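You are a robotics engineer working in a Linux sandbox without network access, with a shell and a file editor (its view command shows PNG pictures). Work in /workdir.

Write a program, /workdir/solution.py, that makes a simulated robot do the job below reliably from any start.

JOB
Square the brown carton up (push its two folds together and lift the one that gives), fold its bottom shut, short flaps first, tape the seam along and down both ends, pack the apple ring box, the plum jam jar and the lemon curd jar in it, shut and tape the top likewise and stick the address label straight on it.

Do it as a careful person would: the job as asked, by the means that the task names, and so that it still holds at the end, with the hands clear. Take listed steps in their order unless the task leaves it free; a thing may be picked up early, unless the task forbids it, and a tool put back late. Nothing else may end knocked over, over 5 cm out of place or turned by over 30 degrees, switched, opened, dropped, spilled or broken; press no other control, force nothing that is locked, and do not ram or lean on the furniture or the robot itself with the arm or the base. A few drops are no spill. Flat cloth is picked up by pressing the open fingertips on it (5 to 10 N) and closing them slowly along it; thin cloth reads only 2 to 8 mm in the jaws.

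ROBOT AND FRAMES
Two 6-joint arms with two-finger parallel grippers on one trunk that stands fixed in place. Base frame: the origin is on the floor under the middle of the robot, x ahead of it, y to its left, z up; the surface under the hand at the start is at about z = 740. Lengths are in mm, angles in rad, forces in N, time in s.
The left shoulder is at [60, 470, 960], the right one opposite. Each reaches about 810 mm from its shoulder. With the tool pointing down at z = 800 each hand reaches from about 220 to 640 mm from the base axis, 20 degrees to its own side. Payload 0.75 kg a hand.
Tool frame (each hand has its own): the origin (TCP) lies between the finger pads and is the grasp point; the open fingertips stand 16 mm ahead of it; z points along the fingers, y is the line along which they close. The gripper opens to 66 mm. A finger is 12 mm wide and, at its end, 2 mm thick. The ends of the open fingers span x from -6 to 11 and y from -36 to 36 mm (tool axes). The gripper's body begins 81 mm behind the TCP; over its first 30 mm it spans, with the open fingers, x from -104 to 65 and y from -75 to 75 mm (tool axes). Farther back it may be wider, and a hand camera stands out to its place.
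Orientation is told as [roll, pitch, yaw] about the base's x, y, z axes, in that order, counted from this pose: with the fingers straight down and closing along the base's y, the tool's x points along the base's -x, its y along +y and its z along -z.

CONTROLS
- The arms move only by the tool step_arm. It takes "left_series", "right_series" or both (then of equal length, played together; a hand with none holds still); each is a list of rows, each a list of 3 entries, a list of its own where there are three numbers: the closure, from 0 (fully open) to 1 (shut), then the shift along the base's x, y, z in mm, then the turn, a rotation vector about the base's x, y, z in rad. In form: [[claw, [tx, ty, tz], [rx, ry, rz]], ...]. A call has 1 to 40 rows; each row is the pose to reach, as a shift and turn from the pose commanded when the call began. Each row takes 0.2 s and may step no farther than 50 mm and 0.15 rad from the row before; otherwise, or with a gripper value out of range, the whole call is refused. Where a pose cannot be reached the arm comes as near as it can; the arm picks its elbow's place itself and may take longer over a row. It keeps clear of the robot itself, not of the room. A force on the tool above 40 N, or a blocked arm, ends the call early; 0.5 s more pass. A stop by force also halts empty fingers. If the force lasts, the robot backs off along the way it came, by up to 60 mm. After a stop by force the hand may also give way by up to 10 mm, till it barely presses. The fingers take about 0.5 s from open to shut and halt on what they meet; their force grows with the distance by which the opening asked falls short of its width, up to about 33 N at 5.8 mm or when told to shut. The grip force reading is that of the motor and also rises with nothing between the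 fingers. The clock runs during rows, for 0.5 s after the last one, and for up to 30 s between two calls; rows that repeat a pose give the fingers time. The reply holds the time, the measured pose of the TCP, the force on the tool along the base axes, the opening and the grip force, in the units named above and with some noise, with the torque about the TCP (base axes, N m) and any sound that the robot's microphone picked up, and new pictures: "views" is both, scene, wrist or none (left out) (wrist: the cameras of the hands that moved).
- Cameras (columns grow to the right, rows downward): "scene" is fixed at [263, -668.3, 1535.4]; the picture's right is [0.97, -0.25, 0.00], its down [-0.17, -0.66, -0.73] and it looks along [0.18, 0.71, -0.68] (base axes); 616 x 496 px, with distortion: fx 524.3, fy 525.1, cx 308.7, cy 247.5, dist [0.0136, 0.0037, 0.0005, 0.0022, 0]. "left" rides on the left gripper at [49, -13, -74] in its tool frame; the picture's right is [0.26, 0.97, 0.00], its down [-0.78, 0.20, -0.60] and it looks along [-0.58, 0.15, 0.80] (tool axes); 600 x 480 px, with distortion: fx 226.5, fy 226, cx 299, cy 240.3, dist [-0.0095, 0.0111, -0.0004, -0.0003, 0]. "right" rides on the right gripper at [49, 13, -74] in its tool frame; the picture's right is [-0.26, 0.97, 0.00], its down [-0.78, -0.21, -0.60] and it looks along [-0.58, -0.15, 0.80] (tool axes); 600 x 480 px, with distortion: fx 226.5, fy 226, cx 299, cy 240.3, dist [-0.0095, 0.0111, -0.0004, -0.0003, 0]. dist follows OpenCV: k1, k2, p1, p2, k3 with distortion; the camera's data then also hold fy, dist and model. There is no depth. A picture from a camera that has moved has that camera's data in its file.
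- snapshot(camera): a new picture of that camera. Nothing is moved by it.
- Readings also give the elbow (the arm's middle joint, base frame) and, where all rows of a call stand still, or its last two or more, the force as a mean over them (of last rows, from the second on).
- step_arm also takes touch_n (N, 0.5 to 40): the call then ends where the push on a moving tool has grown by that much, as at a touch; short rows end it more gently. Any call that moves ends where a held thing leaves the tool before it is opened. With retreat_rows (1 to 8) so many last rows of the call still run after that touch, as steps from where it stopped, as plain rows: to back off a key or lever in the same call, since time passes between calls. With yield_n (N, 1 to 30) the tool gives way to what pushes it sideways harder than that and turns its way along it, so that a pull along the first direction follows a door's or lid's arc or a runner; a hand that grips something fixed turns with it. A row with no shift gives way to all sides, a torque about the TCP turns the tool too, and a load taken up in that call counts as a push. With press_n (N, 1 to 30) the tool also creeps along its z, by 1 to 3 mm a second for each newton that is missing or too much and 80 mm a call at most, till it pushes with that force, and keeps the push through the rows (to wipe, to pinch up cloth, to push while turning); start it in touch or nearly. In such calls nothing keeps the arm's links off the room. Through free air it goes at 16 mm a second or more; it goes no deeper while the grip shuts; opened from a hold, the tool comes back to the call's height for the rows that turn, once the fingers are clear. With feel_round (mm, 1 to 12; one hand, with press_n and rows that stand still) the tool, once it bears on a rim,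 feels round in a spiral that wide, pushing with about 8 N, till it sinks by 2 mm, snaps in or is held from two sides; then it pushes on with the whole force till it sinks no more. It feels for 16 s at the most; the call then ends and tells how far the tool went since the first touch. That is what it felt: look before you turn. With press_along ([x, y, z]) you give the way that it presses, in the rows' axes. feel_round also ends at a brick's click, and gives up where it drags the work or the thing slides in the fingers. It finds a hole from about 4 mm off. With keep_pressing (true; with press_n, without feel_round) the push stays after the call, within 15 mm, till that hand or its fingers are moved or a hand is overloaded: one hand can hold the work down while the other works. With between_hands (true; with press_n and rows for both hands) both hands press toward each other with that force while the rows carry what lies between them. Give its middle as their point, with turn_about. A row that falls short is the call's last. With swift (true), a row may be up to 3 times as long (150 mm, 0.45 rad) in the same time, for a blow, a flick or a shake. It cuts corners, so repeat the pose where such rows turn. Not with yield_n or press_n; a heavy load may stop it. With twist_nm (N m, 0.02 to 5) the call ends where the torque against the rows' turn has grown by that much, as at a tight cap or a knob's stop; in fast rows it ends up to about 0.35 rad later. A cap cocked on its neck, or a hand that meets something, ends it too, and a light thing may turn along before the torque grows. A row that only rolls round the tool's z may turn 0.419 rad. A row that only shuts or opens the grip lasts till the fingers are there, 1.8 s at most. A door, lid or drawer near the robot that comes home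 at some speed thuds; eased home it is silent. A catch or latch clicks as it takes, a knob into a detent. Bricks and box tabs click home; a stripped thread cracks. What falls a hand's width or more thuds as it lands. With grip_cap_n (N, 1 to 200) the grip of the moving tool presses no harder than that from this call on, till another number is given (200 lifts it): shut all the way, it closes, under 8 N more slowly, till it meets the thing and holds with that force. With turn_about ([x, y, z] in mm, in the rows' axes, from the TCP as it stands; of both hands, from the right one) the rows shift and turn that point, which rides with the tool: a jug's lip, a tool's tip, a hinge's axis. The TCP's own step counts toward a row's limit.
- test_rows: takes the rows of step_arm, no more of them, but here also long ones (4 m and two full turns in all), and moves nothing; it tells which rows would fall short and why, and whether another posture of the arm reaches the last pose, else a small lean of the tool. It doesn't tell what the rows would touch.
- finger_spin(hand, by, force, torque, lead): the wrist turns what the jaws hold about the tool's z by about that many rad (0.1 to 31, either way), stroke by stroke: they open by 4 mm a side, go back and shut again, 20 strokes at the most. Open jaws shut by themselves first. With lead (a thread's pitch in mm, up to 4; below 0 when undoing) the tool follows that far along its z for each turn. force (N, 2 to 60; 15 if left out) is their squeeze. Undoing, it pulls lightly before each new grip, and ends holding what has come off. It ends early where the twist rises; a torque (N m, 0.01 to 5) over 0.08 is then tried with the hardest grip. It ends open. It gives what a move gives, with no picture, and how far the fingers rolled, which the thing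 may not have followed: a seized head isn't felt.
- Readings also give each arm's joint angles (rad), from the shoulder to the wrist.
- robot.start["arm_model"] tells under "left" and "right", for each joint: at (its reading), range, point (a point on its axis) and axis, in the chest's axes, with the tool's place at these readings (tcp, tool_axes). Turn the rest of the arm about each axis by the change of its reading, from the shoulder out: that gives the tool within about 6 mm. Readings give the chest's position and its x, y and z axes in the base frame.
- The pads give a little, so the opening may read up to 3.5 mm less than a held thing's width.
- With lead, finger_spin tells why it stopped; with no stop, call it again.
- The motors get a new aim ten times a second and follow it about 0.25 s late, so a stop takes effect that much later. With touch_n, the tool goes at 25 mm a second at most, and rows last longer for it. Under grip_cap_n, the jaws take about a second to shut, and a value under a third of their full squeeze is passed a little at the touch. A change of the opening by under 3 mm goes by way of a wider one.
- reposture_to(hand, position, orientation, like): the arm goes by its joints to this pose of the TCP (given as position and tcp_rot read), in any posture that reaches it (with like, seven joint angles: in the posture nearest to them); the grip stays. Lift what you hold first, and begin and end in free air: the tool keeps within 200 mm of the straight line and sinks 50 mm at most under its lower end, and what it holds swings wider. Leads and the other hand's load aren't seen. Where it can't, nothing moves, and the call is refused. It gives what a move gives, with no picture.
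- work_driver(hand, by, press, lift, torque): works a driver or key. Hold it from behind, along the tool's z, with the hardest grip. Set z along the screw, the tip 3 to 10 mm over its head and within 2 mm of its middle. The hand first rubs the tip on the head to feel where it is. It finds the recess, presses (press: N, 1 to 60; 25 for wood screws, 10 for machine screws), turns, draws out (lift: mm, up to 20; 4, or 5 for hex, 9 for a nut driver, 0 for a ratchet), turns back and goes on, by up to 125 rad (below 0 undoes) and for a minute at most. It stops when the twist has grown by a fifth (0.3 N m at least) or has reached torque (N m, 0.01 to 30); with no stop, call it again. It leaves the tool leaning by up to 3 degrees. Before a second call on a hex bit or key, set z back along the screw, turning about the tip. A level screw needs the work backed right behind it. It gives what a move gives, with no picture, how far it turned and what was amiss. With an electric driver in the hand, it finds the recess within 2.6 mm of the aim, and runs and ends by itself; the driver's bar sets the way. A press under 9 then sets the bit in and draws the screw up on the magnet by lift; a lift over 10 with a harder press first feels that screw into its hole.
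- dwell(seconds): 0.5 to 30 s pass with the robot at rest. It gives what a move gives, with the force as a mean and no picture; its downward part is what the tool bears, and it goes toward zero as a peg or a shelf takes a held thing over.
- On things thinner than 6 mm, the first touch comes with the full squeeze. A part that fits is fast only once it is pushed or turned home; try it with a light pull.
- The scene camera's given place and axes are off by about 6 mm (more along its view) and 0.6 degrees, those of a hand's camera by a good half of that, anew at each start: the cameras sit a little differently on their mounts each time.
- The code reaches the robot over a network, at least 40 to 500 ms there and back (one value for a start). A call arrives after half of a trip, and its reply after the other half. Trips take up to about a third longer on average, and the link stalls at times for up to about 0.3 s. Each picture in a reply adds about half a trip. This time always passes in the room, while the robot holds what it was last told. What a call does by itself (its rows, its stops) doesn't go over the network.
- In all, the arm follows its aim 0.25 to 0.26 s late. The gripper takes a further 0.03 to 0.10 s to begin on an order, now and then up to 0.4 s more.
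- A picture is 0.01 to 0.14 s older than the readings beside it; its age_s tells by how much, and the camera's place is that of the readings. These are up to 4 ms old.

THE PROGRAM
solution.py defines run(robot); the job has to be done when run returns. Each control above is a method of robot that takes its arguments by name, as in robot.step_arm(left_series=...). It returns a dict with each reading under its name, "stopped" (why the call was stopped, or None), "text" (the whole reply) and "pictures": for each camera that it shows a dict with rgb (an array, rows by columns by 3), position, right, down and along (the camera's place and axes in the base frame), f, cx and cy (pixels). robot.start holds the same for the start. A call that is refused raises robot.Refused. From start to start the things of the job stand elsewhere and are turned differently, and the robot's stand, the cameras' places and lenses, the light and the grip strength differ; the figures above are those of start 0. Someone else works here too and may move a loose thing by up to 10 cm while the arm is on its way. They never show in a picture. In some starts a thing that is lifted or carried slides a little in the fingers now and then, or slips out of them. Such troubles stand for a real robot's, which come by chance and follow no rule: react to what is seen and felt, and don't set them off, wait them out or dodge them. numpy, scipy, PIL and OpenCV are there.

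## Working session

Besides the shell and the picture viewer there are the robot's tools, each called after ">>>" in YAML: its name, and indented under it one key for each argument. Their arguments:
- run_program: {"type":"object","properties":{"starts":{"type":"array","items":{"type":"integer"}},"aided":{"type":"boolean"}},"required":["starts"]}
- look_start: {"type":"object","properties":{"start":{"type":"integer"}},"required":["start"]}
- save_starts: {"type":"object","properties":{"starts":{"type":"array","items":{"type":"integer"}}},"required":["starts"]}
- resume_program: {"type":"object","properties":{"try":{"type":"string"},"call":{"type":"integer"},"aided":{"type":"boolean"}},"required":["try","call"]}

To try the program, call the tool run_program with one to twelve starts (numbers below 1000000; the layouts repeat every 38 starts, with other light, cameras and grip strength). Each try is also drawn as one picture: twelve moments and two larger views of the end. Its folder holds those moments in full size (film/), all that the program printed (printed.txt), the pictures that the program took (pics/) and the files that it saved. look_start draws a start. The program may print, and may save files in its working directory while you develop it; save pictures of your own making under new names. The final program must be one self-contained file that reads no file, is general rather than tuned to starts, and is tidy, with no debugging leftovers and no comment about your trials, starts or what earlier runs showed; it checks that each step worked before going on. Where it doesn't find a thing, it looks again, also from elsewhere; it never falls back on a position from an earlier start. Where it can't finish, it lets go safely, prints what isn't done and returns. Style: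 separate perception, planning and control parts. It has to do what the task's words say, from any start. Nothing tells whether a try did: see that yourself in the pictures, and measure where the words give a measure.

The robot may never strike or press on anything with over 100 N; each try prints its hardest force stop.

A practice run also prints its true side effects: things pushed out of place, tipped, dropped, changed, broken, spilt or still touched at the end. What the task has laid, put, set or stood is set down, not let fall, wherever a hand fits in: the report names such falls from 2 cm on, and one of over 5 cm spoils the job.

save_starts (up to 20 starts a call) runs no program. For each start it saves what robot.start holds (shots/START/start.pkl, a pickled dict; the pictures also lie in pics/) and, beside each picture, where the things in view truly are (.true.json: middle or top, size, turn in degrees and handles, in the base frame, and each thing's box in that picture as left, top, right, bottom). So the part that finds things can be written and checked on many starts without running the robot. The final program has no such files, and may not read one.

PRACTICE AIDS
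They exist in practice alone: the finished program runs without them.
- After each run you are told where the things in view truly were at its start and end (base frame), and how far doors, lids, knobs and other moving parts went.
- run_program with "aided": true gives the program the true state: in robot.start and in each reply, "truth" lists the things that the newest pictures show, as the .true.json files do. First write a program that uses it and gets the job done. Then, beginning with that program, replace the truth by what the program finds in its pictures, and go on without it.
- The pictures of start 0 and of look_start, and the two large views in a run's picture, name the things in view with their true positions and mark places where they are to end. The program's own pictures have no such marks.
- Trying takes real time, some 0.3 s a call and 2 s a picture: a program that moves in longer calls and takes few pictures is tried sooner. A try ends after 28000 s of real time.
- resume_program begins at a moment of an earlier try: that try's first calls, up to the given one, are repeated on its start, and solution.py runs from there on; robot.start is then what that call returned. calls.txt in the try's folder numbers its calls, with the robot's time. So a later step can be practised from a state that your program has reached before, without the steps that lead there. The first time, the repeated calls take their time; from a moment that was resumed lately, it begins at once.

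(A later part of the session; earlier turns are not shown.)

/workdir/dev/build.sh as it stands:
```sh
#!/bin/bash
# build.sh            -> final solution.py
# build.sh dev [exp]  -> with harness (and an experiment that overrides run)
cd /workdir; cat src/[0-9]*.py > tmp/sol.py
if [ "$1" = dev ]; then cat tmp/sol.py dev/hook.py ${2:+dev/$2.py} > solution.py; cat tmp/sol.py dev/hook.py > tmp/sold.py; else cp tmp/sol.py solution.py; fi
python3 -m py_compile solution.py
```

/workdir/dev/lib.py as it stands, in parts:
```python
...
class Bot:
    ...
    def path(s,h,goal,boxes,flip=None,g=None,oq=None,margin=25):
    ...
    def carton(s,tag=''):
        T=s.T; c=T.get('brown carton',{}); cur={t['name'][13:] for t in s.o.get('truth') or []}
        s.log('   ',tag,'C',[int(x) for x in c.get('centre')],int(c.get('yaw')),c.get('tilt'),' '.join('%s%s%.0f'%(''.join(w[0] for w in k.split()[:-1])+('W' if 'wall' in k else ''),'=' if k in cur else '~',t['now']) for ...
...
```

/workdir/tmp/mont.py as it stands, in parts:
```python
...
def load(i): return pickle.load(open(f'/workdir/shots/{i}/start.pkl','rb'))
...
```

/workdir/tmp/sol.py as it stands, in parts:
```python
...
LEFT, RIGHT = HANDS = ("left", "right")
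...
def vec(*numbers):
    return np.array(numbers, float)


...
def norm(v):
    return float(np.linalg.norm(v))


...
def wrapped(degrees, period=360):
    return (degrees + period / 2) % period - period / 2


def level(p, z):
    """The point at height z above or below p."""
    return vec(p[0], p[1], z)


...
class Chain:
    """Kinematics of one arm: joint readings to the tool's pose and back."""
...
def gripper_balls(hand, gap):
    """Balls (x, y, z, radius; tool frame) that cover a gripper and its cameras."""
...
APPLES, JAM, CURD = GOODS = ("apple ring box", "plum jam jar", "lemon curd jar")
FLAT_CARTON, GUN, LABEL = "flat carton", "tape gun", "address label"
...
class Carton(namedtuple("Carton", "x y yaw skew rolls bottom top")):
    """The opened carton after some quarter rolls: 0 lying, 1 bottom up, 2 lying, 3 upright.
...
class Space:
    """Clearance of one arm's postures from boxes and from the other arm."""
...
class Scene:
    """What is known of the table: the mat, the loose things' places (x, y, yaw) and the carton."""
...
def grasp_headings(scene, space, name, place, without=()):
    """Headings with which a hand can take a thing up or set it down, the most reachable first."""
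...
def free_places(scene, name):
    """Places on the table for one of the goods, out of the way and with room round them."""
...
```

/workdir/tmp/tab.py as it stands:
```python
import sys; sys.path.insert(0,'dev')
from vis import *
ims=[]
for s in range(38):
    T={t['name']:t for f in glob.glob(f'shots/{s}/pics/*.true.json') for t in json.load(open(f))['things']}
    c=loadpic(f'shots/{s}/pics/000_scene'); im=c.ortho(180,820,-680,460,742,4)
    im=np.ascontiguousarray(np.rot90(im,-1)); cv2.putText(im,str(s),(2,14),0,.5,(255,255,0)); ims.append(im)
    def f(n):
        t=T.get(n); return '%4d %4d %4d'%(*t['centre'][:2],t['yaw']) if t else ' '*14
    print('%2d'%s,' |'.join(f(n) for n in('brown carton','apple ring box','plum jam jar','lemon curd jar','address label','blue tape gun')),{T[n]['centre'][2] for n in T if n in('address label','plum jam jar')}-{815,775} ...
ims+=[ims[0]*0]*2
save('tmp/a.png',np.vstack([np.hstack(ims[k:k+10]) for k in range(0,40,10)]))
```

```bash
cd /workdir; cat dev/job.py | cut -c1-260
```

```text
from lib import *
def lean(a,t): t=np.radians(t); return tool(a*np.sin(t)-Z*np.cos(t),y=np.cross(Z,a))
def st(b,t):
    T=b.T; b.log('#%d'%b.n,t,'L',b.tp('left').round(),b.force('left').round(),'R',b.tp('right').round(),b.force('right').round(),'th',T['left wall']['now'],T['brown carton']['centre'],T['brown carton']['yaw'],T['brown carton']['tilt'])
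def qs(b): b.log('   q',*[np.degrees(b.qd[h]).round() for h in H])
ROOM=[slab(0,900,-900,600,742),slab(-300,200,-600,600,835),slab(250,700,60,400,815),slab(300,680,-600,-400,800),slab(660,900,-400,100,850),slab(700,900,-400,100,1005)]
def square(b,spot):
    def th(): return b.T['left wall']['now']
    for n,dz in enumerate((0,1.5,-1.5,3,0)):
        o,u,v=b.frame(); o[2]=742
        def dirn(a): return u*np.cos(np.radians(a))+Z*np.sin(np.radians(a))
        L=o-u*105; Rf=o+u*265; zr=8.9+dz-2.1
        if n==0: b.go(left=[tip(L-u*16+Z*150,lean(u,10),.4)],right=[tip(Rf+u*16+Z*150,lean(-u,20),.4)],hold=3)
        b.go(left=tip(L-u*14+Z*20,lean(u,15)),right=tip(Rf+u*12+Z*20,lean(-u,40)),fl=0*u,fr=0*u,hold=2)
        a=tip(Rf+u*8+Z*zr,lean(-u,40))
        b.go(left=tip(L-u*6-Z*4,lean(u,15)),right=a,step=6); settle(b,right=a)
        b.go(left=tip(L-u*3-Z*4,lean(u,15)),right=(b.aim('right')[0]-u*6,),fl=u*6,fr=-u*8,least=4,step=6)
        for ph,f in ((4,12),(8,16),(12,19)):
            b.go(right=tip(L+dirn(ph)*372+Z*zr,lean(-u,40)),fl=u*f*.7,fr=-dirn(ph)*f,step=8); st(b,'p%d'%ph)
            if th()>5: break
        if th()>5 or b.fake: break
        b.go(right=tip(Rf+u*2+Z*(zr+2),lean(-u,40)),fl=u*5,fr=-u*7,step=8)
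    else: return
    o,u,v=b.frame(); o[2]=742; piv=o+u*105
    def hold(piv,u,a,ph,f,tl,tr,**k):
        def dirn(a): return u*np.cos(np.radians(a))+Z*np.sin(np.radians(a))
        l=piv+210*dirn(180-ph); r=piv+160*dirn(a-ph); d=unit(l-r)
        b.go(left=tip(l+d*5,lean(u,tl)),right=tip(r-d*4+Z*1,lean(-u,tr)),fl=-d*f,fr=d*f,step=10,**k); st(b,'a%d/%d'%(a,ph))
    for k in ((35,3,10,15,40),(50,10,9,18,35),(70,27,7,23,35),(100,43,6,42,38),(135,58,8,58,46)): hold(piv,u,*k)
    u1=-Y; p1=V(spot[0],spot[1]+80,742)
    hold(piv+Z*20,u,135,58,8,58,46); hold(p1+Z*20,u1,135,58,8,58,46); hold(p1,u1,135,58,8,58,46,views='scene')
    for k in ((125,68,3,60,52),(110,75,2,60,55),(100,78,0,60,55)): hold(p1,u1,*k)
    b.go(right=[(b.aim('right')[0]-Y*35,)],step=10); st(b,'drop')
    b.go(left=[(b.aim('left')[0]+Y*35+Z*15,)],right=[(b.aim('right')[0]-Y*10+Z*60,)],step=10,views='scene'); st(b,'lying')
def clamp(c,phi,gap,t=65):
    G=Ry(phi-90); return dict(left=tip(c+Y*gap[0],G@lean(-Y,t)),right=tip(c-Y*gap[1],G@lean(Y,t)))
def turn(b,c0,c1,lift,body,open0=(20,20),t1=65,f=7):
    """c0,c1: clamp centre before and after"""
    k=clamp(c0+Z*40,0,(80+open0[0]+15,80+open0[1]+15))
    for h in H: b.move(h,k[h],ROOM+[body],flip=True,g=.1)
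    b.go(**clamp(c0,0,(80+open0[0],80+open0[1])),step=15)
    b.go(**clamp(c0,0,(82,82)),step=8); st(b,'near')
    b.go(**clamp(c0,0,(82,82)),fl=-Y*f,fr=Y*f,least=4,views='scene'); st(b,'clamped')
    top=max(c0[2],c1[2])+lift
    W=[clamp(V(c0[0],c0[1],top),0,(82,82))]+[clamp(V(*(c0+(c1-c0)*a/90)[:2],top),a,(82,82),65+(t1-65)*a/90) for a in range(10,91,10)]
    b.go(**{h:[w[h] for w in W] for h in H},step=12,views='scene'); st(b,'turned'); qs(b)
    b.go(**clamp(c1,90,(82,82),t1),step=6); st(b,'down')
    b.go(**clamp(c1,90,(82,82),t1),fl=0*Y,fr=0*Y,least=3)
    b.go(**clamp(c1,90,(110,110),t1),step=8,views='scene'); st(b,'free')
def arc(e,hinge,r,a,off=4): a=np.radians(a); return hinge+r*(Z*np.cos(a)+e*np.sin(a))-off*(e*np.cos(a)-Z*np.sin(a))
FLAT=V(1,1,0)
def close(b,c):
    """c: middle of the rim (long flaps' hinge height)"""
    body=box(c-Z*49,(220,170,260))
    RL=lean(Rz(-25)@X,56); RR=Rx(10)@lean(-Y,0)
    hn=c-X*107-Z*4+Y*8; hf=c+X*107-Z*4-Y*6
    def near(a,r=55): return tip(arc(X,hn,r,a),RL)
    def far(a): return tip(arc(-X,hf,71,a)-X*33-RR[:,0]*2.75,RR)
    b.move('left',tip(hn-X*35+Z*60,RL),ROOM+[body],g=1)
    b.move('right',tip(far(0)[0]+X*15+Z*30,RR),ROOM+[body],g=0,flip=False)
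    b.go(left=(near(0)[0]-X*8,RL),right=(far(0)[0]+X*12,RR),step=8)
    t=follow(b,left=[near(0)],right=[far(0)],tag='0')
    follow(b,t,left=[near(a) for a in(12,28,44,60)],right=[far(a) for a in(10,22,34,46)],fl=X*3,fr=-X*3,tag='s')
    follow(b,t,left=[near(a) for a in(74,84)],right=[far(a) for a in(54,60)],fl=-Z*4,fr=-Z*2-X,tag='s')
    follow(b,t,right=[far(a) for a in(75,88,95)],fr=-Z*5,tag='s',views='scene'); st(b,'')
    b.go(left=(b.aim('left')[0]+Z*35-X*30,),right=(b.aim('right')[0],),fl=0*Z,fr=-Z*8,step=8); b.carton('held'); st(b,'')
def longs(b,c):
    body=box(c-Z*49,(220,170,260)); t={h:np.zeros(3) for h in H}
    R2=lean(-Y,48)@Rz(-90); up=R2[:,1]*np.sign(R2[2,1]); hl=c+Y*82-X*8
    def lf(a,r,s): return tip(arc(-Y,hl-Y*s,r,a)-up*34-R2[:,0]*2.75,R2,0)
    b.go(left=(b.aim('left')[0]+Z*40-X*70,))
    b.go(right=(b.aim('right')[0]-Y*14,),step=8)
    b.move('left',(lf(0,68,0)[0]+Y*30+Z*20,R2),ROOM+[body],g=0,flip=False,margin=15)
    follow(b,t,left=[lf(*k) for k in((0,68,0),(15,66,4),(32,64,10),(48,62,16),(62,58,20))],fl=-Y*2-Z*4,tag='l',views='scene'); st(b,'')
    b.go(right=[(b.aim('right')[0]+Z*20-Y*15,),(b.aim('right')[0]+Z*100-Y*25,)],left=[(lf(*k)[0]+t['left'],R2) for k in((68,55,21),(74,51,22),(80,47,23),(86,44,24))],fl=-Z*8,fr=0*Z,step=6); b.carton('right off')
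    b.go(left=(lf(90,44,24)[0]+t['left']*FLAT,R2),fl=-Z*16,least=3); st(b,'press')
    R3=lean(Y,35); hr=c-Y*(82+24)+X*0
    def rf(a,s=0): return tip(arc(Y,hr+Y*s,66,a),R3)
    b.move('right',tip(hr-Y*35+Z*70,R3),ROOM+[body],g=.4,flip=False)
    follow(b,t,right=[rf(*k) for k in((0,0),(15,3),(30,5),(45,5),(60,5))],fr=Y*3-Z*2,tag='r',cap=15)
    follow(b,t,right=[rf(a,5) for a in(75,88)],fr=-Z*6,tag='b',views='scene',cap=15); st(b,'')
def top(b):
    if b.mem['stage']>10: c,e,n=base(b); return c+Z*98,e,n
    if b.fake: return V(410,-130,919),X,Y
    T=b.T['brown carton']; e=Rz(T['yaw'])@X; e=e*np.sign(e[0]); n=np.cross(Z,e); sk=b.T['left wall']['now']-90
    return V(*(np.array(T['centre'])-n*81.5+e*1.42*sk)[:2],T['centre'][2]+48),e,n
def takeover(b):
    c,e,n=top(b); R=lean(Rz(40)@-n,53); p=c-e*52-n*4+Z*8
    b.go(left=(b.aim('left')[0]+Z*75+Y*25,),fl=0*Z,step=12); b.carton('left off')
    b.go(left=tip(p+n*45+Z*85,R,0)); b.carton('turned')
    t=follow(b,left=[tip(p+n*a+Z*z,R) for a,z in((28,56),(12,28),(0,5))],fl=-Z*3,tag='h')
    b.go(left=tip(p+t['left']*FLAT-Z*4,R),fl=-Z*22,least=3); st(b,'press')
    b.go(right=(b.aim('right')[0]+Z*80-Y*40,),fr=0*Z,step=12,views='scene'); b.carton('right off')
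def getgun(b):
    from gun import graspT
    h='right'; c,e,n=top(b); body=box(c-Z*89,(220,170,180))
    c=V(487,-477,769); G=Rz(19); g=graspT(); p,R=c+G@g[0],G@g[1]
    b.move(h,(p+Z*70,R),ROOM+[body],g=.3,flip=False)
    b.go(right=(p+Z*6,R),step=10); settle(b,right=(p,R),tol=1); b.snap(h); b.go(right=(None,None,1),hold=4); st(b,'grip')
    b.load[h]=(.3,g[1].T@(V(30,-5,0)-g[0]))
    b.go(right=(p+Z*60,R),step=8); b.go(right=(p+Z*200,R),step=20)
    P=[(34,9,0,58),(139,-52,0,30),(100,-35,0,30),(-130,-16,0,22),(-90,-16,0,22)]
    b.mem['at']={h:g[1].T@(V(139,-52,0)-g[0])}
    b.mem['held']={h:np.array([[*(g[1].T@(V(*k[:3])-g[0])),k[3]] for k in P])}
def tape(b,F=10,W=6):
    from gun import graspT,gunR,gtool,roller
    h='right'; g=graspT(); g=(g[0]+V(3,-2,0),g[1]); c,e,n=top(b); c=c+Z*2; body=box(c-Z*89,(220,170,180)); t=np.zeros(3)
    def go(x,z,al,nrm=None,f=0,drag=0,**k):
        N=0*Z if nrm is None else e*np.sin(np.radians(nrm))+Z*np.cos(np.radians(nrm)); D=np.cross(N,n); G=gunR(-e,al)
        ext=N*f-D*drag; a=G@unit(V(36,180,0)); flex=.55*ext+2.9*a*(a@ext)+n*12; P=c+e*x+Z*z
        b.go(right=gtool(P+t-flex,G,g),fr=-ext,**{'step':5,'turn':.06,**k})
        r=roller(b,g)[0]+flex; E=P-r; t[:]=np.clip(t+.7*(E-N*(N@E) if nrm in(None,0,90,-90) else n*(n@E)),-15,15); r=r-c
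        T=b.T['blue tape gun']; s_=unit(Rz(0)@(np.array(T['centre'])-T['handles'][0])); s_=ex(n*np.radians(11.2))@s_; tr=np.array(T['centre'])+139*s_-52*np.cross(-n,s_)-c
        b.log('#%d %d,%d rol %s true %s t %s F %s M %.2f'%(b.n,x,z,V(r@e,r@n,r[2]).round(),V(tr@e,tr@n,tr[2]).round(),t.round(),b.force(h).round(),b.o['right_moment']@n),b.T['back wall']['centre'],b.o['right_finger_gap'])
    if np.linalg.norm(roller(b,g)[0]-c-e*145)>60: b.move(h,gtool(c+e*145+Z*30-n*12,gunR(-e,-14),g),ROOM+[body],flip=False)
    go(135,-45,-12,step=10); go(126,-45,-12,views='both'); go(120.5,-45,-12,90,W,least=4,hold=3)
    go(120.5,-25,-12,90,W,2); go(120.5,-2,-12,90,W,2,views='both')
    go(119,9,-13,55,W,2,least=3); go(112,13,-14,20,7,2,least=3); go(100,12,-15,0,F,2,least=3); go(65,12,-20,0,F,2); go(25,12,-24,0,F,2,views='both')
    p,R=b.aim('left'); c,e,n=top(b); c=c+Z*2; R1=lean(-n,50); p1=c+n*62-e*10
    b.go(left=(p+Z*30,R),fl=0*Z,least=2); b.go(left=tip(p1+Z*35,R1,1),step=15); b.go(left=tip(p1,R1),fl=-Z*22,step=8,views='scene'); st(b,'moved')
    c,e,n=top(b); c=c+Z*2
    go(-25,12,-32,0,F,2); go(-70,12,-42,0,9,2,views='both'); c,e,n=top(b); c=c+Z*2; go(-104,12,-52,0,8,2,views='both')
    go(-116,11,-55,0,4,2,least=3); go(-128,4,-57,least=3); go(-130,-14,-58,least=3); go(-120.5,-16,-58,-90,6,1,least=4); go(-120.5,-32,-58,-90,6,2); go(-120.5,-50,-58,-90,6,2,views='both')
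    for al in(-50,-44,-38): go(-120.5-max(0,al+41)*.45,-50,al,-90,6)
    b.snap('scene'); go(-145,-50,-38); go(-150,40,-42,step=10,views='both')
def putgun(b,height=180):
    from gun import graspT
    h='right'; c,e,n=top(b); body=box(V(c[0],c[1],742+height/2),(220,170,height))
    p,R=b.aim('left'); b.go(left=(p+Z*70+Y*60,R),fl=0*Z)
    c=V(487,-477,769); G=Rz(19); g=graspT(); p,R=c+G@g[0],G@g[1]
    b.move(h,(p+Z*110,R),ROOM[:3]+ROOM[4:]+[body],flip=False); b.go(right=(p+Z*25,R),step=15); settle(b,right=(p+Z*25,R),tol=2,n=1); b.snap(h); b.thing('blue tape gun')
    b.load[h]=None; b.mem['at']={}; b.mem['held']={}
    b.go(right=(b.aim(h)[0]-Z*25,R),step=5,views='wrist'); st(b,'down'); b.thing('blue tape gun')
    b.go(right=(None,None,.3),hold=3); b.go(right=(b.aim(h)[0]+Z*90,R),step=15,views='wrist'); b.thing('blue tape gun')
def roll(b,c0,c1,top,body,phi0=0,t1=50,g=.25,f=7):
    def clamp(c,phi,gap,t=65):
        G=Ry(phi0+phi-90); return dict(left=tip(c+Y*gap,G@lean(-Y,t)),right=tip(c-Y*gap,G@lean(Y,t)))
    k=clamp(c0+Z*30,0,118)
    for h in H: b.move(h,k[h],ROOM+[body],flip=True,g=g)
    b.go(**clamp(c0,0,102),step=15); b.go(**clamp(c0,0,82),step=8); st(b,'near')
    b.go(**clamp(c0,0,82),fl=-Y*f,fr=Y*f,least=4,views='scene'); st(b,'clamped')
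    W=[clamp(V(c0[0],c0[1],top),0,82)]+[clamp(V(*(c0+(c1-c0)*a/90)[:2],top+(c1[2]+30-top)*max(0,a-50)/40),a,82,65+(t1-65)*a/90) for a in range(10,91,10)]
    b.go(**{h:[w[h] for w in W] for h in H},step=12,views='scene'); st(b,'turned'); qs(b)
    b.go(**clamp(c1,90,82,t1),step=6); st(b,'down')
    b.go(**clamp(c1,90,82,t1),fl=0*Y,fr=0*Y,least=3)
    b.go(**clamp(c1,90,110,t1),step=8,views='scene'); st(b,'free')
def flip1(b,spot):
    c,e,n=top(b); c0=V(c[0],c[1],885); roll(b,c0,V(spot[0]+50,(c[1]+spot[1])/2,742+108),742+200,box(c-Z*89,(220,170,180)),phi0=10)
def flip2(b,spot):
    T=b.T['brown carton']; c=V(T['centre'][0],T['centre'][1]-81.5,742+108) if not b.fake else V(spot[0]+35,-105,850)
    roll(b,c+V(-18,0,50),V(spot[0]+50,spot[1],742+3+70),742+200,box(c-X*40,(180,170,216)),t1=42)
GOODS=('apple ring box','plum jam jar','lemon curd jar')
def base(b):
    if b.fake: return V(389,-162,742),X,Y
    T=b.T['brown carton']; e=Rz(T['yaw'])@X; e=e*np.sign(e[0]); n=np.cross(Z,e); sk=90-b.T['left wall']['now']
    return V(*(np.array(T['centre'])-n*81.5+e*1.42*sk)[:2],742),e,n
def pick(b,h,name,a,t,off=0):
    c,e,n=base(b); T=b.T[name]; p=np.array(T['centre']); hh=T['size'][2]
    others=[box(b.T[k]['centre'],b.T[k]['size'],b.T[k]['yaw']) for k in GOODS if k!=name]; room=ROOM[:2]+ROOM[3:]+others+[box(c+Z*90,(220,170,180)),slab(490,650,170,330,815)]
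    R=lean(a,t); G=p+Z*(hh/2-8)+a*off-R[:,0]*2.75
    b.move(h,(G+Z*60,R),room+[box(p,T['size'],T['yaw'])],g=0); b.go(**{h:(G+Z*28,R)},step=12); settle(b,**{h:(G+Z*28,R)},tol=1); b.snap(h)
    b.go(**{h:(b.aim(h)[0]-Z*28,R)},step=6); b.go(**{h:(None,None,1)},hold=4); b.say('grip',[h])
    b.load[h]=(.15,R.T@(p-G)); b.go(**{h:(G+Z*30,R)},step=8,views='wrist'); b.say('lift',[h]); b.thing(name)
    return G,R,room
def relay(b,name,to,a1,t=25):
    h='left'; T=b.T[name]; a=Rz(T['yaw'])@X if 'box' in name else unit(V(1,-1,0)); a=a*np.sign(-a[1]); G,R,room=pick(b,h,name,a,t)
    R1=lean(a1,t); G1=V(*to,0)-R1[:,0]*2.75*FLAT+Z*G[2]
    b.go(left=[(G+Z*95,R),(G1+Z*95,R1),(G1+Z*20,R1)],step=20); settle(b,left=(G1+Z*20,R1),tol=1.5,n=1)
    b.load[h]=None; b.go(left=(b.aim(h)[0]-Z*20,R1),step=5); b.say('down',[h]); b.go(left=(None,None,0),hold=3); b.go(left=(b.aim(h)[0]+Z*60,R1),step=12,views='both'); b.thing(name)
    b.go(left=(V(330,300,960),R1))
    if b.fake: T['centre'][:2]=to; T['yaw']=np.degrees(np.arctan2(a1[1],a1[0]))
def pack(b,name,se,sn,t=24,off=0,tilt=11):
    h='right'; c,e,n=base(b); T=b.T[name]; hh=T['size'][2]; a=Rz(T['yaw'])@X if 'box' in name else unit(V(.3,1,0)); a=a*np.sign(a[1])
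    G,R,room=pick(b,h,name,a,t,off); u=unit(FLAT*(SH[h]-G))
    b.go(right=[(G+Z*100+u*10,R),(G+Z*200+u*45,R)],step=20); b.thing(name)
    R=lean(n*sn,t); K=ex(-n*se*np.radians(tilt))
    def at(x,z,K=K): return (c+e*x*se+n*35*sn+Z*z-K@R[:,0]*2.75,K@R)
    z0=7+(hh-8)*np.cos(np.radians(tilt))+26*np.sin(np.radians(tilt))
    if sn<0: b.go(right=(c+Z*262,lean(e,t)),step=20)
    b.go(right=at(14,z0+190),step=20); settle(b,right=at(14,z0+190),tol=1.5,n=1); b.say('mouth',[h]); b.snap('scene'); b.thing(name); tr=b.aim(h)[0]-b.pose(h)[0]
    def go(x,z,**k): p,R=at(x,z); b.go(right=(p+tr,R),**k)
    go(22,z0+60,step=14); go(34,z0+15,step=8,views='scene'); b.say('low',[h]); b.thing(name); b.carton()
    b.load[h]=None; go(34,z0-2,step=4); b.say('down',[h]); b.go(right=[(None,None,g) for g in(.3,.2,.1,0)],hold=2,views='wrist'); b.thing(name)
    go(30,z0+30,step=6,views='both'); b.thing(name); b.carton()
    go(15,z0+150,step=15,views='both'); b.thing(name); b.carton()
def getlabel(b,th=12):
    h='left'; c,e,n=base(b); T=b.T['address label']; u=Rz(T['yaw'])@Y; u=u*np.sign(u[0]); p=np.array(T['centre'])-u*(57-17)
    R=lean(u,90-th)@Rz(90); room=ROOM[:2]+ROOM[3:]+[box(c+Z*50,(220,170,102)),box(p+u*66-Z*38,(120,118,75),T['yaw'])]
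    b.move(h,tip(p-u*50+Z*15,R),room,g=.6,flip=True); b.go(left=tip(p-u*28,R),step=8); settle(b,left=tip(p-u*28,R),tol=.7); b.snap(h); b.snap('scene')
    b.go(left=(b.aim(h)[0]+u*28,R),step=6); settle(b,left=tip(p,R),tol=.7); b.snap(h); b.go(left=(None,None,1),hold=4,views='both'); b.say('grip',[h]); b.thing('address label')
    p,R=b.aim(h)
    for d,z in((15,3),(40,8),(80,15),(110,60)): b.go(left=(p-u*d+Z*z,R),step=6,views='both'); b.say('pull',[h]); b.thing('address label')
def nudge(b):
    c,e,n=base(b); R=lean(n,50); room=ROOM[:2]+ROOM[3:]+[box(c+Z*50,(220,170,102))]
    b.move('right',tip(c-n*110+Z*45,R),room,g=0); b.go(right=tip(c-n*33+Z*40,R),fr=n*5,step=8,views='scene'); b.carton('nudged'); b.say('n',['right'])
    b.go(right=tip(c-n*80+Z*60,R),fr=0*n); b.go(right=tip(c-n*80+Z*170,R),views='scene'); b.carton('nudged')
def putlabel(b,th=17):
    h='left'; c,e,n=base(b)
    if b.fake: c=c+Y*45
    room=ROOM[:2]+ROOM[3:]+[box(c+Z*50,(220,170,102))]; c=c+Z*100+n*41; e=Rz(-8)@e; R=lean(e,90-th)@Rz(90)
    def lab(t): b.thing('address label')
    b.go(left=(b.aim(h)[0]+Z*70,)); b.go(left=tip(V(400,120,960),R)); b.go(left=tip(c-e*28+Z*70,R),views='scene'); settle(b,left=tip(c-e*28+Z*70,R),tol=1); lab(0)
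    t=None
    for x,z in((-29,50),(-34,35),(-38,20),(-40,11)): t=follow(b,t,left=[tip(c+e*x+Z*z,R)],views='scene',step=5); b.say('lay',[h]); lab(0)
    R2=lean(n,20)
    b.move('right',tip(c+e*42+Z*30,R2),room,g=1)
    for x in(42,10):
        b.go(right=tip(c+e*x+Z*12,R2),fr=0*Z,step=8); b.go(right=tip(c+e*x,R2),fr=-Z*8,step=4,least=3,views='scene'); b.say('press',['right']); lab(0)
    b.go(left=(None,None,.85),hold=3); p,R=b.aim(h)
    for d in(8,25,60): b.go(left=(p-e*d+Z*d*.2,R),step=4,views='scene'); b.say('out',[h]); lab(0)
    b.go(left=(p-e*60+Z*120+n*100,R))
    b.go(right=tip(c-e*50,R2),fr=-Z*6,step=8,views='scene'); lab(0)
    b.go(right=tip(c-e*50+Z*60,R2),fr=0*Z); b.go(right=(V(400,-330,1000),),views='both'); lab(0); b.carton()
def run(robot):
    b=Bot(robot); b.fake=not hasattr(robot,'reposture_to'); spot=V(395,-115,742)
    if b.n==291 and b.mem['stage']==19: b.mem['stage']=20; p,R=b.aim('right'); b.go(right=[(p-X*25,R),(p-X*28+Z*90,R)],fr=0*X,step=8)
    if b.fake and len(sys.argv)>1: b.mem['stage']=float(sys.argv[1])
    def stage(n,f):
        if b.mem.get('stage',0)<n: b.log('== stage',n,'after call',b.n); b.mem['stage']=n-1; f(); b.mem['stage']=n; b.keep()
    stage(1,lambda:square(b,spot))
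    stage(2,lambda:turn(b,spot+V(-20,0,145),spot+V(40,0,143),45,box(spot+V(0,35,105),(256,230,210)),open0=(50,20)))
    stage(3,lambda:close(b,top(b)[0]))
    stage(4,lambda:longs(b,top(b)[0]))
    stage(5,lambda:takeover(b))
    stage(6,lambda:getgun(b))
    stage(7,lambda:tape(b))
    stage(8,lambda:putgun(b))
    stage(9,lambda:flip1(b,V(395,-120,742)))
    stage(10,lambda:flip2(b,V(395,-120,742)))
    stage(10.5,lambda:b.go(left=[(b.aim('left')[0]+Y*60+Z*90,),(V(330,300,960),)],right=(b.aim('right')[0]+Z*80-Y*40,)))
    stage(11,lambda:pack(b,GOODS[1],1,1))
    stage(12,lambda:relay(b,GOODS[0],(330,90),unit(V(-.2,-1,0))))
    stage(13,lambda:pack(b,GOODS[0],-1,1,24,22))
    stage(14,lambda:relay(b,GOODS[2],(320,90),unit(V(.5,-1,0))))
    stage(15,lambda:pack(b,GOODS[2],1,-1))
    stage(16,lambda:close(b,top(b)[0]))
    stage(17,lambda:longs(b,top(b)[0]))
    stage(18,lambda:takeover(b))
    stage(19,lambda:getgun(b))
    stage(20,lambda:tape(b))
    stage(21,lambda:putgun(b,102))
    stage(22,lambda:getlabel(b))
    stage(22.5,lambda:nudge(b))
    stage(23,lambda:putlabel(b))
if __name__=='__main__':
    from fake import Fake
    os.chdir('/workdir/tmp'); s=pickle.load(open('/workdir/shots/0/start.pkl','rb')); s['truth']=json.load(open('/workdir/shots/0/pics/000_scene.true.json'))['things']+[dict(name='blue tape gun',centre=[0,0,0],handles=[[1,1,1]])]
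    try: run(Fake(s))
    finally: print(os.popen('grep -E " q |route" log.txt; tail -n 2 log.txt').read())
```

```bash
cd /workdir; dev/build.sh dev; python3 tmp/tab.py | cut -c1-220; N=1 V=1 timeout 500 python3 dev/sim.py 0
```

```text
 0  465  -14  -89 | 408  199  111 | 296  109   28 | 309  197   20 | 569  248 -124 |               
 1  386  -99  -94 | 561  125   14 | 293  258  118 | 355  160  -49 | 497  257  -89 |               
 2  467 -153 -106 | 487   88   -7 | 327  144   47 | 599   82 -172 | 511  201  -94 |               
 3  410 -145  -77 | 453   57    2 | 325  125   28 | 421  177 -145 | 546  197  -96 |               
 4  372 -158  -92 | 427   75  -90 | 311   55   74 | 345  197  156 | 587  181 -113 |               
 5                | 516  167  -13 | 309  331   65 | 416  266  127 | 591  298  -96 |               
 6                | 543   11  -41 | 342   42  159 | 334  175  177 | 472  146  -92 |               
 7  403 -236  -76 | 372  -45 -176 | 436  156 -167 | 328   61  164 | 554  100  -87 |               
 8  507 -126 -107 | 399   90   47 | 368  217 -157 | 288   28  -69 | 559  118  -82 | 453 -519   17 
 9  418  -84 -101 | 557   87  116 | 413  193 -169 | 307  194   69 | 536  234  -96 |               
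10  379  -35 -100 | 358  375  -63 | 333  234   -9 | 422  258  123 | 595  229 -103 |               
11  404 -132  -78 | 394  123   89 | 486  209  -48 | 324  212    2 | 632  125  -57 |               
12  404 -164  -90 | 468   92  -93 | 384   46  112 | 364  158   61 | 615  121  -88 |               
13  463 -142 -119 | 409   88 -177 | 569   77   99 | 375  177  158 | 523  194  -92 |               
14  310  -99  -86 | 557  119   -4 | 385  110 -140 | 293  236  171 | 431  233  -74 |               
15                | 410  172  173 | 418   60 -163 | 329   23  147 | 556   98  -96 |               
16  467 -172  -85 | 552   19    3 | 407   46   97 | 384  128   80 | 603  137 -100 |               
17  483 -169  -79 | 443   53    8 | 303  -45   -4 | 423  138 -163 | 603  173  -63 |               {777.0}
18  449 -143  -84 | 597   48  -21 | 439   55  -76 | 442  186 -115 | 567  184  -84 |               
19  428 -159  -95 | 353   61    5 | 307  254   14 | 432  147  -69 | 583  158  -53 |               
20  453 -125 -107 | 419   73   -3 | 427  154   -1 | 329  145  -91 | 556  169  -83 |               
21  417  -70  -91 | 512  133  178 | 339  157  158 | 360  254   26 | 473  246  -83 |               
22  455  -49  -80 | 452  211    8 | 360  126  -72 | 303  273 -140 | 618  238  -98 |               
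23                | 599  -63  172 | 540  155  -87 | 399  158  -88 | 632   88  -90 |               
24  364  -50  -89 | 395  256  -85 | 504  176  -47 | 286  241 -112 | 513  293  -83 |               
25  463 -105  -76 | 615  114    1 | 410  206 -168 | 447  130  -93 | 567  232  -86 |               
26  354 -156 -102 | 374  108   80 | 338  232  150 | 284   69   68 | 536  131 -120 |               
27  379  -32  -92 | 394  198  144 | 451  325  122 | 309  315   37 | 604  286  -86 |               
28  453 -186  -66 | 318   18  104 | 543   17 -117 | 352  218  -58 | 481  143  -65 |               {777.0}
29  422 -117  -90 | 322  160  161 | 492   54  152 | 596   71  121 | 532  188  -90 |               
30                | 494   55   11 | 311   75  139 | 418  152  107 | 607   61 -104 |               
31  455 -149  -83 | 627   71 -180 | 300   65   47 | 358  167  134 | 577  180  -90 |               
32                | 581   86  175 | 444   78   -3 | 356  179 -140 | 524  207  -97 |               
33  422 -150  -76 | 453   34    0 | 327   36  -89 | 422  126  135 | 586  140  -78 |               
34  427  -73  -76 | 631  118   -1 | 429  223   39 | 324  212  -67 | 564  233  -94 |               
35  472  -98  -83 | 656  109  -88 | 412  213   96 | 453  112 -170 | 531  257  -92 |               
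36  404  -86  -82 | 491  197  -78 | 371  259  -71 | 632  130 -108 | 625  253  -92 |               
37  398 -149  -84 | 385  250 -103 | 430  141  -93 | 616   58  141 | 564  189  -93 |               
== find the things 0
== make room for the carton 11
== square the carton up 40
== stand the carton bottom up 94
== fold the bottom shut 135
== tape the bottom 229
== lay the carton down 353
== stand the carton upright 403
== pack the plum jam jar 441
== pack the apple ring box 487
0 FAIL pack the apple ring box: no free place for the apple ring box @<lambda>:1346/pack:1521/move_aside:1498 t=487 pics=60 jumps=8 cpu=14 r-cart:-26@clamp:1660 l-cart:-4@clamp:1660 flat[466. -94. -89.]>[460. -90. -98.]
```

```bash
cd /workdir; cat > tmp/dbg.py <<'E'
import sys; sys.path.insert(0,'/workdir/tmp')
from sol import *; import pickle
np.set_printoptions(precision=0,suppress=True,linewidth=200)
W=pickle.load(open('/workdir/data/layouts.pkl','rb'))
T,m=W[0]; sc=Scene(level(T.get('mat',m),0)); print(sc.mat, sc.edge)
for nm in (APPLES,CURD,LABEL): sc.places[nm]=vec(*T[nm]['centre'][:2],wrapped(T[nm]['yaw']+90*(nm==LABEL),180))
sc.carton=Carton(395,-115,0,0,3,'shut','open')
sp={h:Space(Chain(h),gripper_balls(h,66),[]) for h in HANDS}
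print(grasp_headings(sc,sp[LEFT],APPLES,sc.places[APPLES]))
for p in sorted(free_places(sc,APPLES),key=lambda p:norm(p[:2]-(330,40)))[:30]:
    print(p,[grasp_headings(sc,sp[h],APPLES,p) for h in HANDS])
# reach map for right hand
for name in (JAM,APPLES):
  print(name)
  for y in range(200,-20,-20):
    print(y,' '.join('%d%d'%tuple(min(9,len(grasp_headings(Sc,sp[h],name,vec(x,y,yaw)))) for h in HANDS) for x in range(280,660,30) for yaw in [90] for Sc in [type('S',(),dict(solids=lambda s,*a:[sc.carton.solid]))()]))
E
python3 tmp/dbg.py
```

```text
[ 448. -136.    0.] 246.0
[np.float64(-69.0), np.float64(111.0)]
[351.  40.   0.] [[], []]
[351.  20.   0.] [[], []]
[371.  40.   0.] [[], []]
[371.  20.   0.] [[], []]
[331. 100.   0.] [[np.float64(0.0), np.float64(180.0)], []]
[391.  40.   0.] [[], []]
[351. 100.   0.] [[np.float64(0.0), np.float64(180.0)], []]
[391.  20.   0.] [[], []]
[371. 100.   0.] [[np.float64(0.0), np.float64(180.0)], []]
[411.  40.   0.] [[], []]
[411.  20.   0.] [[], []]
[391. 100.   0.] [[np.float64(0.0), np.float64(180.0)], []]
[371. 120.   0.] [[np.float64(0.0), np.float64(180.0)], []]
[391. 120.   0.] [[np.float64(0.0), np.float64(180.0)], []]
[411. 100.   0.] [[np.float64(0.0), np.float64(180.0)], []]
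[431.  40.   0.] [[], []]
[431.  20.   0.] [[], []]
[371. 140.  30.] [[], []]
[411. 120.   0.] [[np.float64(0.0), np.float64(180.0)], []]
[391. 140. -90.] [[np.float64(-90.0), np.float64(90.0)], []]
[391. 140.  30.] [[np.float64(30.0)], []]
[391. 140.  60.] [[np.float64(240.0), np.float64(60.0)], []]
[431. 100.   0.] [[np.float64(0.0), np.float64(180.0)], []]
[451.  40.   0.] [[], []]
[451.  20.   0.] [[], []]
[411. 140. -90.] [[np.float64(-90.0), np.float64(90.0)], []]
[411. 140. -30.] [[np.float64(-30.0), np.float64(150.0)], []]
[411. 140.  30.] [[np.float64(30.0), np.float64(210.0)], []]
[411. 140.  60.] [[np.float64(240.0), np.float64(60.0)], []]
[431. 120.   0.] [[np.float64(0.0), np.float64(180.0)], []]
plum jam jar
200 90 90 90 90 90 90 90 90 90 90 90 80 50
180 90 90 90 90 90 90 90 90 90 90 80 70 50
160 92 90 90 90 90 90 90 90 90 90 80 60 40
140 94 94 92 90 90 90 90 90 90 90 80 60 20
120 95 96 94 93 90 90 90 90 90 80 60 40 00
100 96 97 96 95 93 90 90 90 90 70 60 30 00
80 97 98 97 97 95 93 90 90 90 70 50 10 00
60 93 93 93 92 92 91 81 70 60 50 30 00 00
40 62 72 60 60 60 60 60 50 40 30 10 00 00
20 22 11 00 00 00 00 00 00 20 10 00 00 00
0 00 00 00 00 00 00 00 00 00 00 00 00 00
apple ring box
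200 20 20 20 20 20 20 20 20 20 20 10 10 00
180 20 20 20 20 20 20 20 20 20 10 10 00 00
160 20 20 20 20 20 20 20 20 20 10 10 00 00
140 21 20 20 20 20 20 20 20 10 10 10 00 00
120 21 21 20 20 20 20 20 20 10 10 00 00 00
100 21 21 21 20 20 20 20 10 10 10 00 00 00
80 21 21 21 21 20 20 10 10 10 10 00 00 00
60 21 21 21 21 21 20 10 10 10 00 00 00 00
40 00 00 00 00 00 00 00 00 00 00 00 00 00
20 00 00 00 00 00 00 00 00 00 00 00 00 00
0 00 00 00 00 00 00 00 00 00 00 00 00 00
```

```bash
cd /workdir; grep -n -A12 "def keep\|def __init__" dev/lib.py | cut -c1-240 | head -60; cat dev/mk.sh; cat dev/gun.py; ls runs | tail -3; ls runs/$(ls runs | tail -1); cat dev/x2.py
```

```text
19:    def __init__(s,robot,cal='/workdir/dev/cal_start0.pkl',state=None):
20-        s.r=robot; s.o=robot.start; s.n=0; s.cal=pickle.load(open(cal,'rb'))
21-        s.g={h:float(np.clip(1-s.o[h+'_finger_gap']/66,0,1)) for h in H}; s.load={h:None for h in H}
22-        s.push={h:np.zeros(3) for h in H}; s.dir={h:np.zeros(6) for h in H}; s.qd={h:s.q(h) for h in H}
23-        s.c={h:fk(h,s.q(h)-SOFT*grav(h,s.q(h))) for h in H}
24-        s.f=open('log.txt','w'); s.T={}; s.hist=[]; s.t0=time.time(); s.mem={}
25-        if s.o['time']>0:
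26-            import glob
27-            best=(8,None,None)
28-            for f in sorted(glob.glob('/workdir/runs/*/state.pkl'))[::-1][:14]:
29-                for k,x in pickle.load(open(f,'rb')).items():
30-                    e=np.abs(V(*k[1:])-np.r_[s.o['left_position'],s.o['right_position']]).max()+abs(k[0]-s.o['time'])/(1+.01*s.o['time'])
31-                    if e<best[0]: best=(e,f,x)
--
36:    def keep(s):
37-        s.st[(s.o['time'],*s.o['left_position'],*s.o['right_position'])]=pickle.dumps((s.c,s.g,s.dir,s.qd,s.load,s.n,s.T,s.mem,s.push)); pickle.dump(s.st,open('state.pkl','wb'))
38-    def take(s,o):
39-        s.o=o
40-        ex_=[l for l in o.get('text','').split('\n') if l and not l.startswith(('left_','right_','left joints','right joints','time','chest','pictures','truth','stop','taken'))]
41-        if ex_: s.log('   txt #%d'%s.n,' | '.join(ex_)[:300])
42-        for t in o.get('truth') or []: s.T[t['name'].replace('brown carton ','')]=t
43-        s.hist.append({k:v for k,v in o.items() if k not in('pictures',)}|{'n':s.n,'cams':{c:{k:v for k,v in p.items() if k!='rgb'} for c,p in (o.get('pictures') or {}).items()},'cmd':dict(s.c),'true':{h:s.pose(h) for h in H}})
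44-        pickle.dump(s.hist,open('hist.pkl','wb')); s.keep()
45-    def q(s,h): return iknear(h,np.array(s.o[h+'_position'],float),rpy(s.o[h+'_tcp_rot']),np.delete(s.o[h+'_joint angles'],2))
46-    def true(s,h,q): p,R=fk(h,q+np.radians(s.cal[h][:6])); return p+s.cal[h][6:9],R
47-    def joints(s,h,p,R,near):
48-        q=iknear(h,p-s.cal[h][6:9],R,near); return None if q is None else q-np.radians(s.cal[h][:6])
#!/bin/bash
# dev wrapper: solution.py imports the experiment
cp /workdir/dev/$1.py /tmp/_e.py
(echo "import sys; sys.path.insert(0,'/workdir/dev')"; cat /workdir/dev/$1.py) > /workdir/solution.py
echo ${2:-0} > /workdir/tmp/counter
from lib import *
ROLLER=V(139,-52,0)
def gunframe(b):
    t=b.T['blue tape gun']; return np.array(t['centre']),Rz(t['yaw'])
def graspT(s=-41,tau=45,w=-6):
    a=np.radians(tau); return V(s,-16,w),tool(V(np.sin(a),0,-np.cos(a)),y=-Y)
def gunR(d,al):
    w=np.cross(Z,d); n=-Z; s=ex(-w*np.radians(al))@n
    return np.column_stack([s,np.cross(w,s),w])
def gtool(c,G,g): return (c+G@(g[0]-ROLLER),G@g[1])
def roller(b,g,h='right'):
    p,R=b.pose(h); G=R@g[1].T; return p+G@(ROLLER-g[0]),G
056_start34
056_start6
056_start7
calls.txt
film
film.png
log.txt
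pics
printed.txt
solution.py
views.pkl
def run(robot):
    r=Spy(robot); b=Body(r); V=b.views(); mat=rough_mat([v for v in V if v.name=='scene']); log('mat',mat); out=[]
    room=[slab(0,900,-900,600,830),slab(mat[0]+200,900,mat[1]-300,mat[1]+300,1005)]; L,R=b.arms.values()
    def keep(v,tag): out.append((tag,_pack(v))); pickle.dump((out,r.T,mat),open('views.pkl','wb'))
    for v in V: keep(v,'start')
    def rest(a):
        t=level(mat+(vec(0,350,0) if a is L else vec(0,-340,0)),780)
        o=viewpoints(b.space(a,room),t,370,(12,25),(180,150,210)); q,p=min(o,key=lambda o:abs(o[1].R[0,0])*300+length([o[0],a.goal])*.2+abs(o[0][5])*40)
        b.travel(a,p,room,False,0); log('rest',np.degrees(q).round())
    rest(R); keep(b.snapshot(RIGHT),'rest')
    for a in (L,R):
        o=[x for d in(330,400) for x in viewpoints(b.space(a,room),level(mat,MAT),d,(8,25,42))]; log(a.hand,len(o))
        W=list(varied(o,a.goal,6)); E=[o[i] for i in np.random.default_rng(0).choice(len(o),2)]
        for k,(q,p) in enumerate(W+E):
            b.travel(a,p,room,False,0); keep(b.snapshot(a.hand),'cal' if k<6 else 'test'); log(np.degrees(q).round(),a.miss(),r.o['time'])
        rest(a); keep(b.snapshot(a.hand),'rest')
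    keep(b.snapshot('scene'),'scene')
```

```bash
cd /workdir; python3 - <<'E'
import pickle,sys
sys.path.insert(0,'dev')
H=pickle.load(open('data/r50/hist.pkl','rb'))
T={}
for h in H:
    for t in h.get('truth') or []: T[t['name']]=t
for k,t in T.items(): print({a:b for a,b in t.items() if a not in('box',)})
E
grep -n -A10 "def carton\|def thing" dev/lib.py | cut -c1-250
```

```text
{'name': 'brown carton', 'centre': [388.0, -81.0, 792.0], 'size': [210.0, 96.0, 4.0], 'yaw': -1.0, 'tilt': 90, 'foot_top_z': [744.0, 840.0]}
{'name': 'apple ring box', 'centre': [351.0, -149.0, 780.0], 'size': [115.0, 50.0, 62.0], 'yaw': 86.0, 'tilt': 0, 'foot_top_z': [749.0, 811.0]}
{'name': 'plum jam jar', 'centre': [433.0, -127.0, 784.0], 'size': [54.0, 54.0, 70.0], 'yaw': 41.0, 'tilt': 0, 'foot_top_z': [749.0, 819.0]}
{'name': 'lemon curd jar', 'centre': [435.0, -198.0, 784.0], 'size': [54.0, 54.0, 70.0], 'yaw': -171.0, 'tilt': 0, 'foot_top_z': [749.0, 819.0]}
{'name': 'address label', 'centre': [569.0, 248.0, 815.0], 'size': [76.0, 114.0, 0.0], 'yaw': -124.0, 'tilt': 0, 'foot_top_z': [814.0, 816.0]}
{'name': 'brown carton back top flap', 'centre': [390.0, -204.0, 840.0], 'handles': [[390.0, -171.0, 840.0]], 'moves': 'turns', 'axis': [-1.0, 0.01, 0.0], 'pivot': [390.0, -244.0, 840.0], 'now': 90.1, 'shut_open': [90.0, 0.0]}
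{'name': 'brown carton back wall', 'centre': [390.0, -244.0, 792.0], 'moves': 'turns', 'axis': [0.0, 0.0, -1.0], 'pivot': [495.0, -243.0, 792.0], 'now': 91.2, 'shut_open': [90.0, 0.0]}
{'name': 'brown carton right top flap', 'centre': [455.0, -164.0, 836.0], 'handles': [[423.0, -164.0, 836.0]], 'moves': 'turns', 'axis': [0.01, -1.0, 0.0], 'pivot': [496.0, -163.0, 836.0], 'now': 90.0, 'shut_open': [90.0, 0.0]}
{'name': 'brown carton right wall', 'centre': [496.0, -163.0, 792.0], 'moves': 'turns', 'axis': [0.0, 0.0, -1.0], 'pivot': [493.0, -83.0, 792.0], 'now': 88.8, 'shut_open': [90.0, 0.0]}
{'name': 'brown carton back bottom flap', 'centre': [390.0, -204.0, 744.0], 'handles': [[424.0, -172.0, 744.0]], 'moves': 'turns', 'axis': [1.0, -0.01, 0.0], 'pivot': [389.0, -244.0, 744.0], 'now': 90.0, 'shut_open': [90.0, 0.0]}
{'name': 'brown carton left top flap', 'centre': [323.0, -161.0, 836.0], 'handles': [[355.0, -161.0, 836.0]], 'moves': 'turns', 'axis': [-0.01, 1.0, 0.0], 'pivot': [282.0, -162.0, 836.0], 'now': 90.0, 'shut_open': [90.0, 0.0]}
{'name': 'brown carton right bottom flap', 'centre': [455.0, -164.0, 747.0], 'handles': [[422.0, -138.0, 747.0]], 'moves': 'turns', 'axis': [-0.01, 1.0, 0.0], 'pivot': [495.0, -163.0, 748.0], 'now': 89.7, 'shut_open': [90.0, 0.0]}
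{'name': 'blue tape gun', 'centre': [363.0, -211.0, 1094.0], 'size': [307.0, 125.0, 58.0], 'yaw': 69.0, 'tilt': 114, 'foot_top_z': [932.0, 1257.0], 'handles': [[336.0, -241.0, 1180.0]]}
{'name': 'brown carton front top flap', 'centre': [388.0, -121.0, 840.0], 'handles': [[387.0, -154.0, 840.0]], 'moves': 'turns', 'axis': [1.0, -0.01, 0.0], 'pivot': [388.0, -81.0, 840.0], 'now': 90.3, 'shut_open': [90.0, 0.0]}
{'name': 'brown carton left wall', 'centre': [282.0, -162.0, 792.0], 'moves': 'turns', 'axis': [0.0, 0.0, -1.0], 'pivot': [285.0, -242.0, 792.0], 'now': 88.8, 'shut_open': [90.0, 0.0]}
{'name': 'brown carton left bottom flap', 'centre': [322.0, -161.0, 747.0], 'handles': [[355.0, -186.0, 747.0]], 'moves': 'turns', 'axis': [0.01, -1.0, 0.0], 'pivot': [282.0, -162.0, 748.0], 'now': 89.7, 'shut_open': [90.0, 0.0]}
{'name': 'label feeder', 'centre': [590.0, 233.0, 777.0], 'size': [120.0, 118.0, 75.0], 'yaw': -124.0, 'tilt': 0, 'foot_top_z': [740.0, 815.0]}
{'name': 'brown carton front bottom flap', 'centre': [388.0, -121.0, 744.0], 'handles': [[353.0, -153.0, 744.0]], 'moves': 'turns', 'axis': [-1.0, 0.01, 0.0], 'pivot': [388.0, -81.0, 744.0], 'now': 90.0, 'shut_open': [90.0, 0.0]}
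{'name': 'brown carton inside', 'top': [387.0, -162.0, 750.0], 'size': [198.0, 148.0], 'yaw': -1.0}
{'name': 'leaflet', 'centre': [797.0, -163.0, 873.0], 'size': [420.0, 193.0, 265.0], 'yaw': -91.0, 'tilt': 0, 'foot_top_z': [740.0, 1005.0]}
157:    def carton(s,tag=''):
158-        T=s.T; c=T.get('brown carton',{}); cur={t['name'][13:] for t in s.o.get('truth') or []}
159-        s.log('   ',tag,'C',[int(x) for x in c.get('centre')],int(c.get('yaw')),c.get('tilt'),' '.join('%s%s%.0f'%(''.join(w[0] for w in k.split()[:-1])+('W' if 'wall' in k else ''),'=' if k in cur else '~',t['now']) for k,t in sorted(T.items()) 
160:    def thing(s,n):
161-        t=s.T.get(n,{}); s.log('    ',n,t.get('centre'),t.get('yaw'),t.get('tilt'),t.get('size'),t.get('handles'))
162-def variant():
163-    f='/workdir/tmp/counter'; n=int(open(f).read()) if os.path.exists(f) else 0
164-    open(f,'w').write(str(n+1)); return n
165-def settle(b,n=2,tol=.6,**aims):
166-    for _ in range(n):
167-        W={}
168-        for h,(p,R,*g) in aims.items():
169-            e=b.pose(h)[0]-p
170-            if np.abs(e).max()>tol: W[h]=(b.aim(h)[0]-e,R)
```

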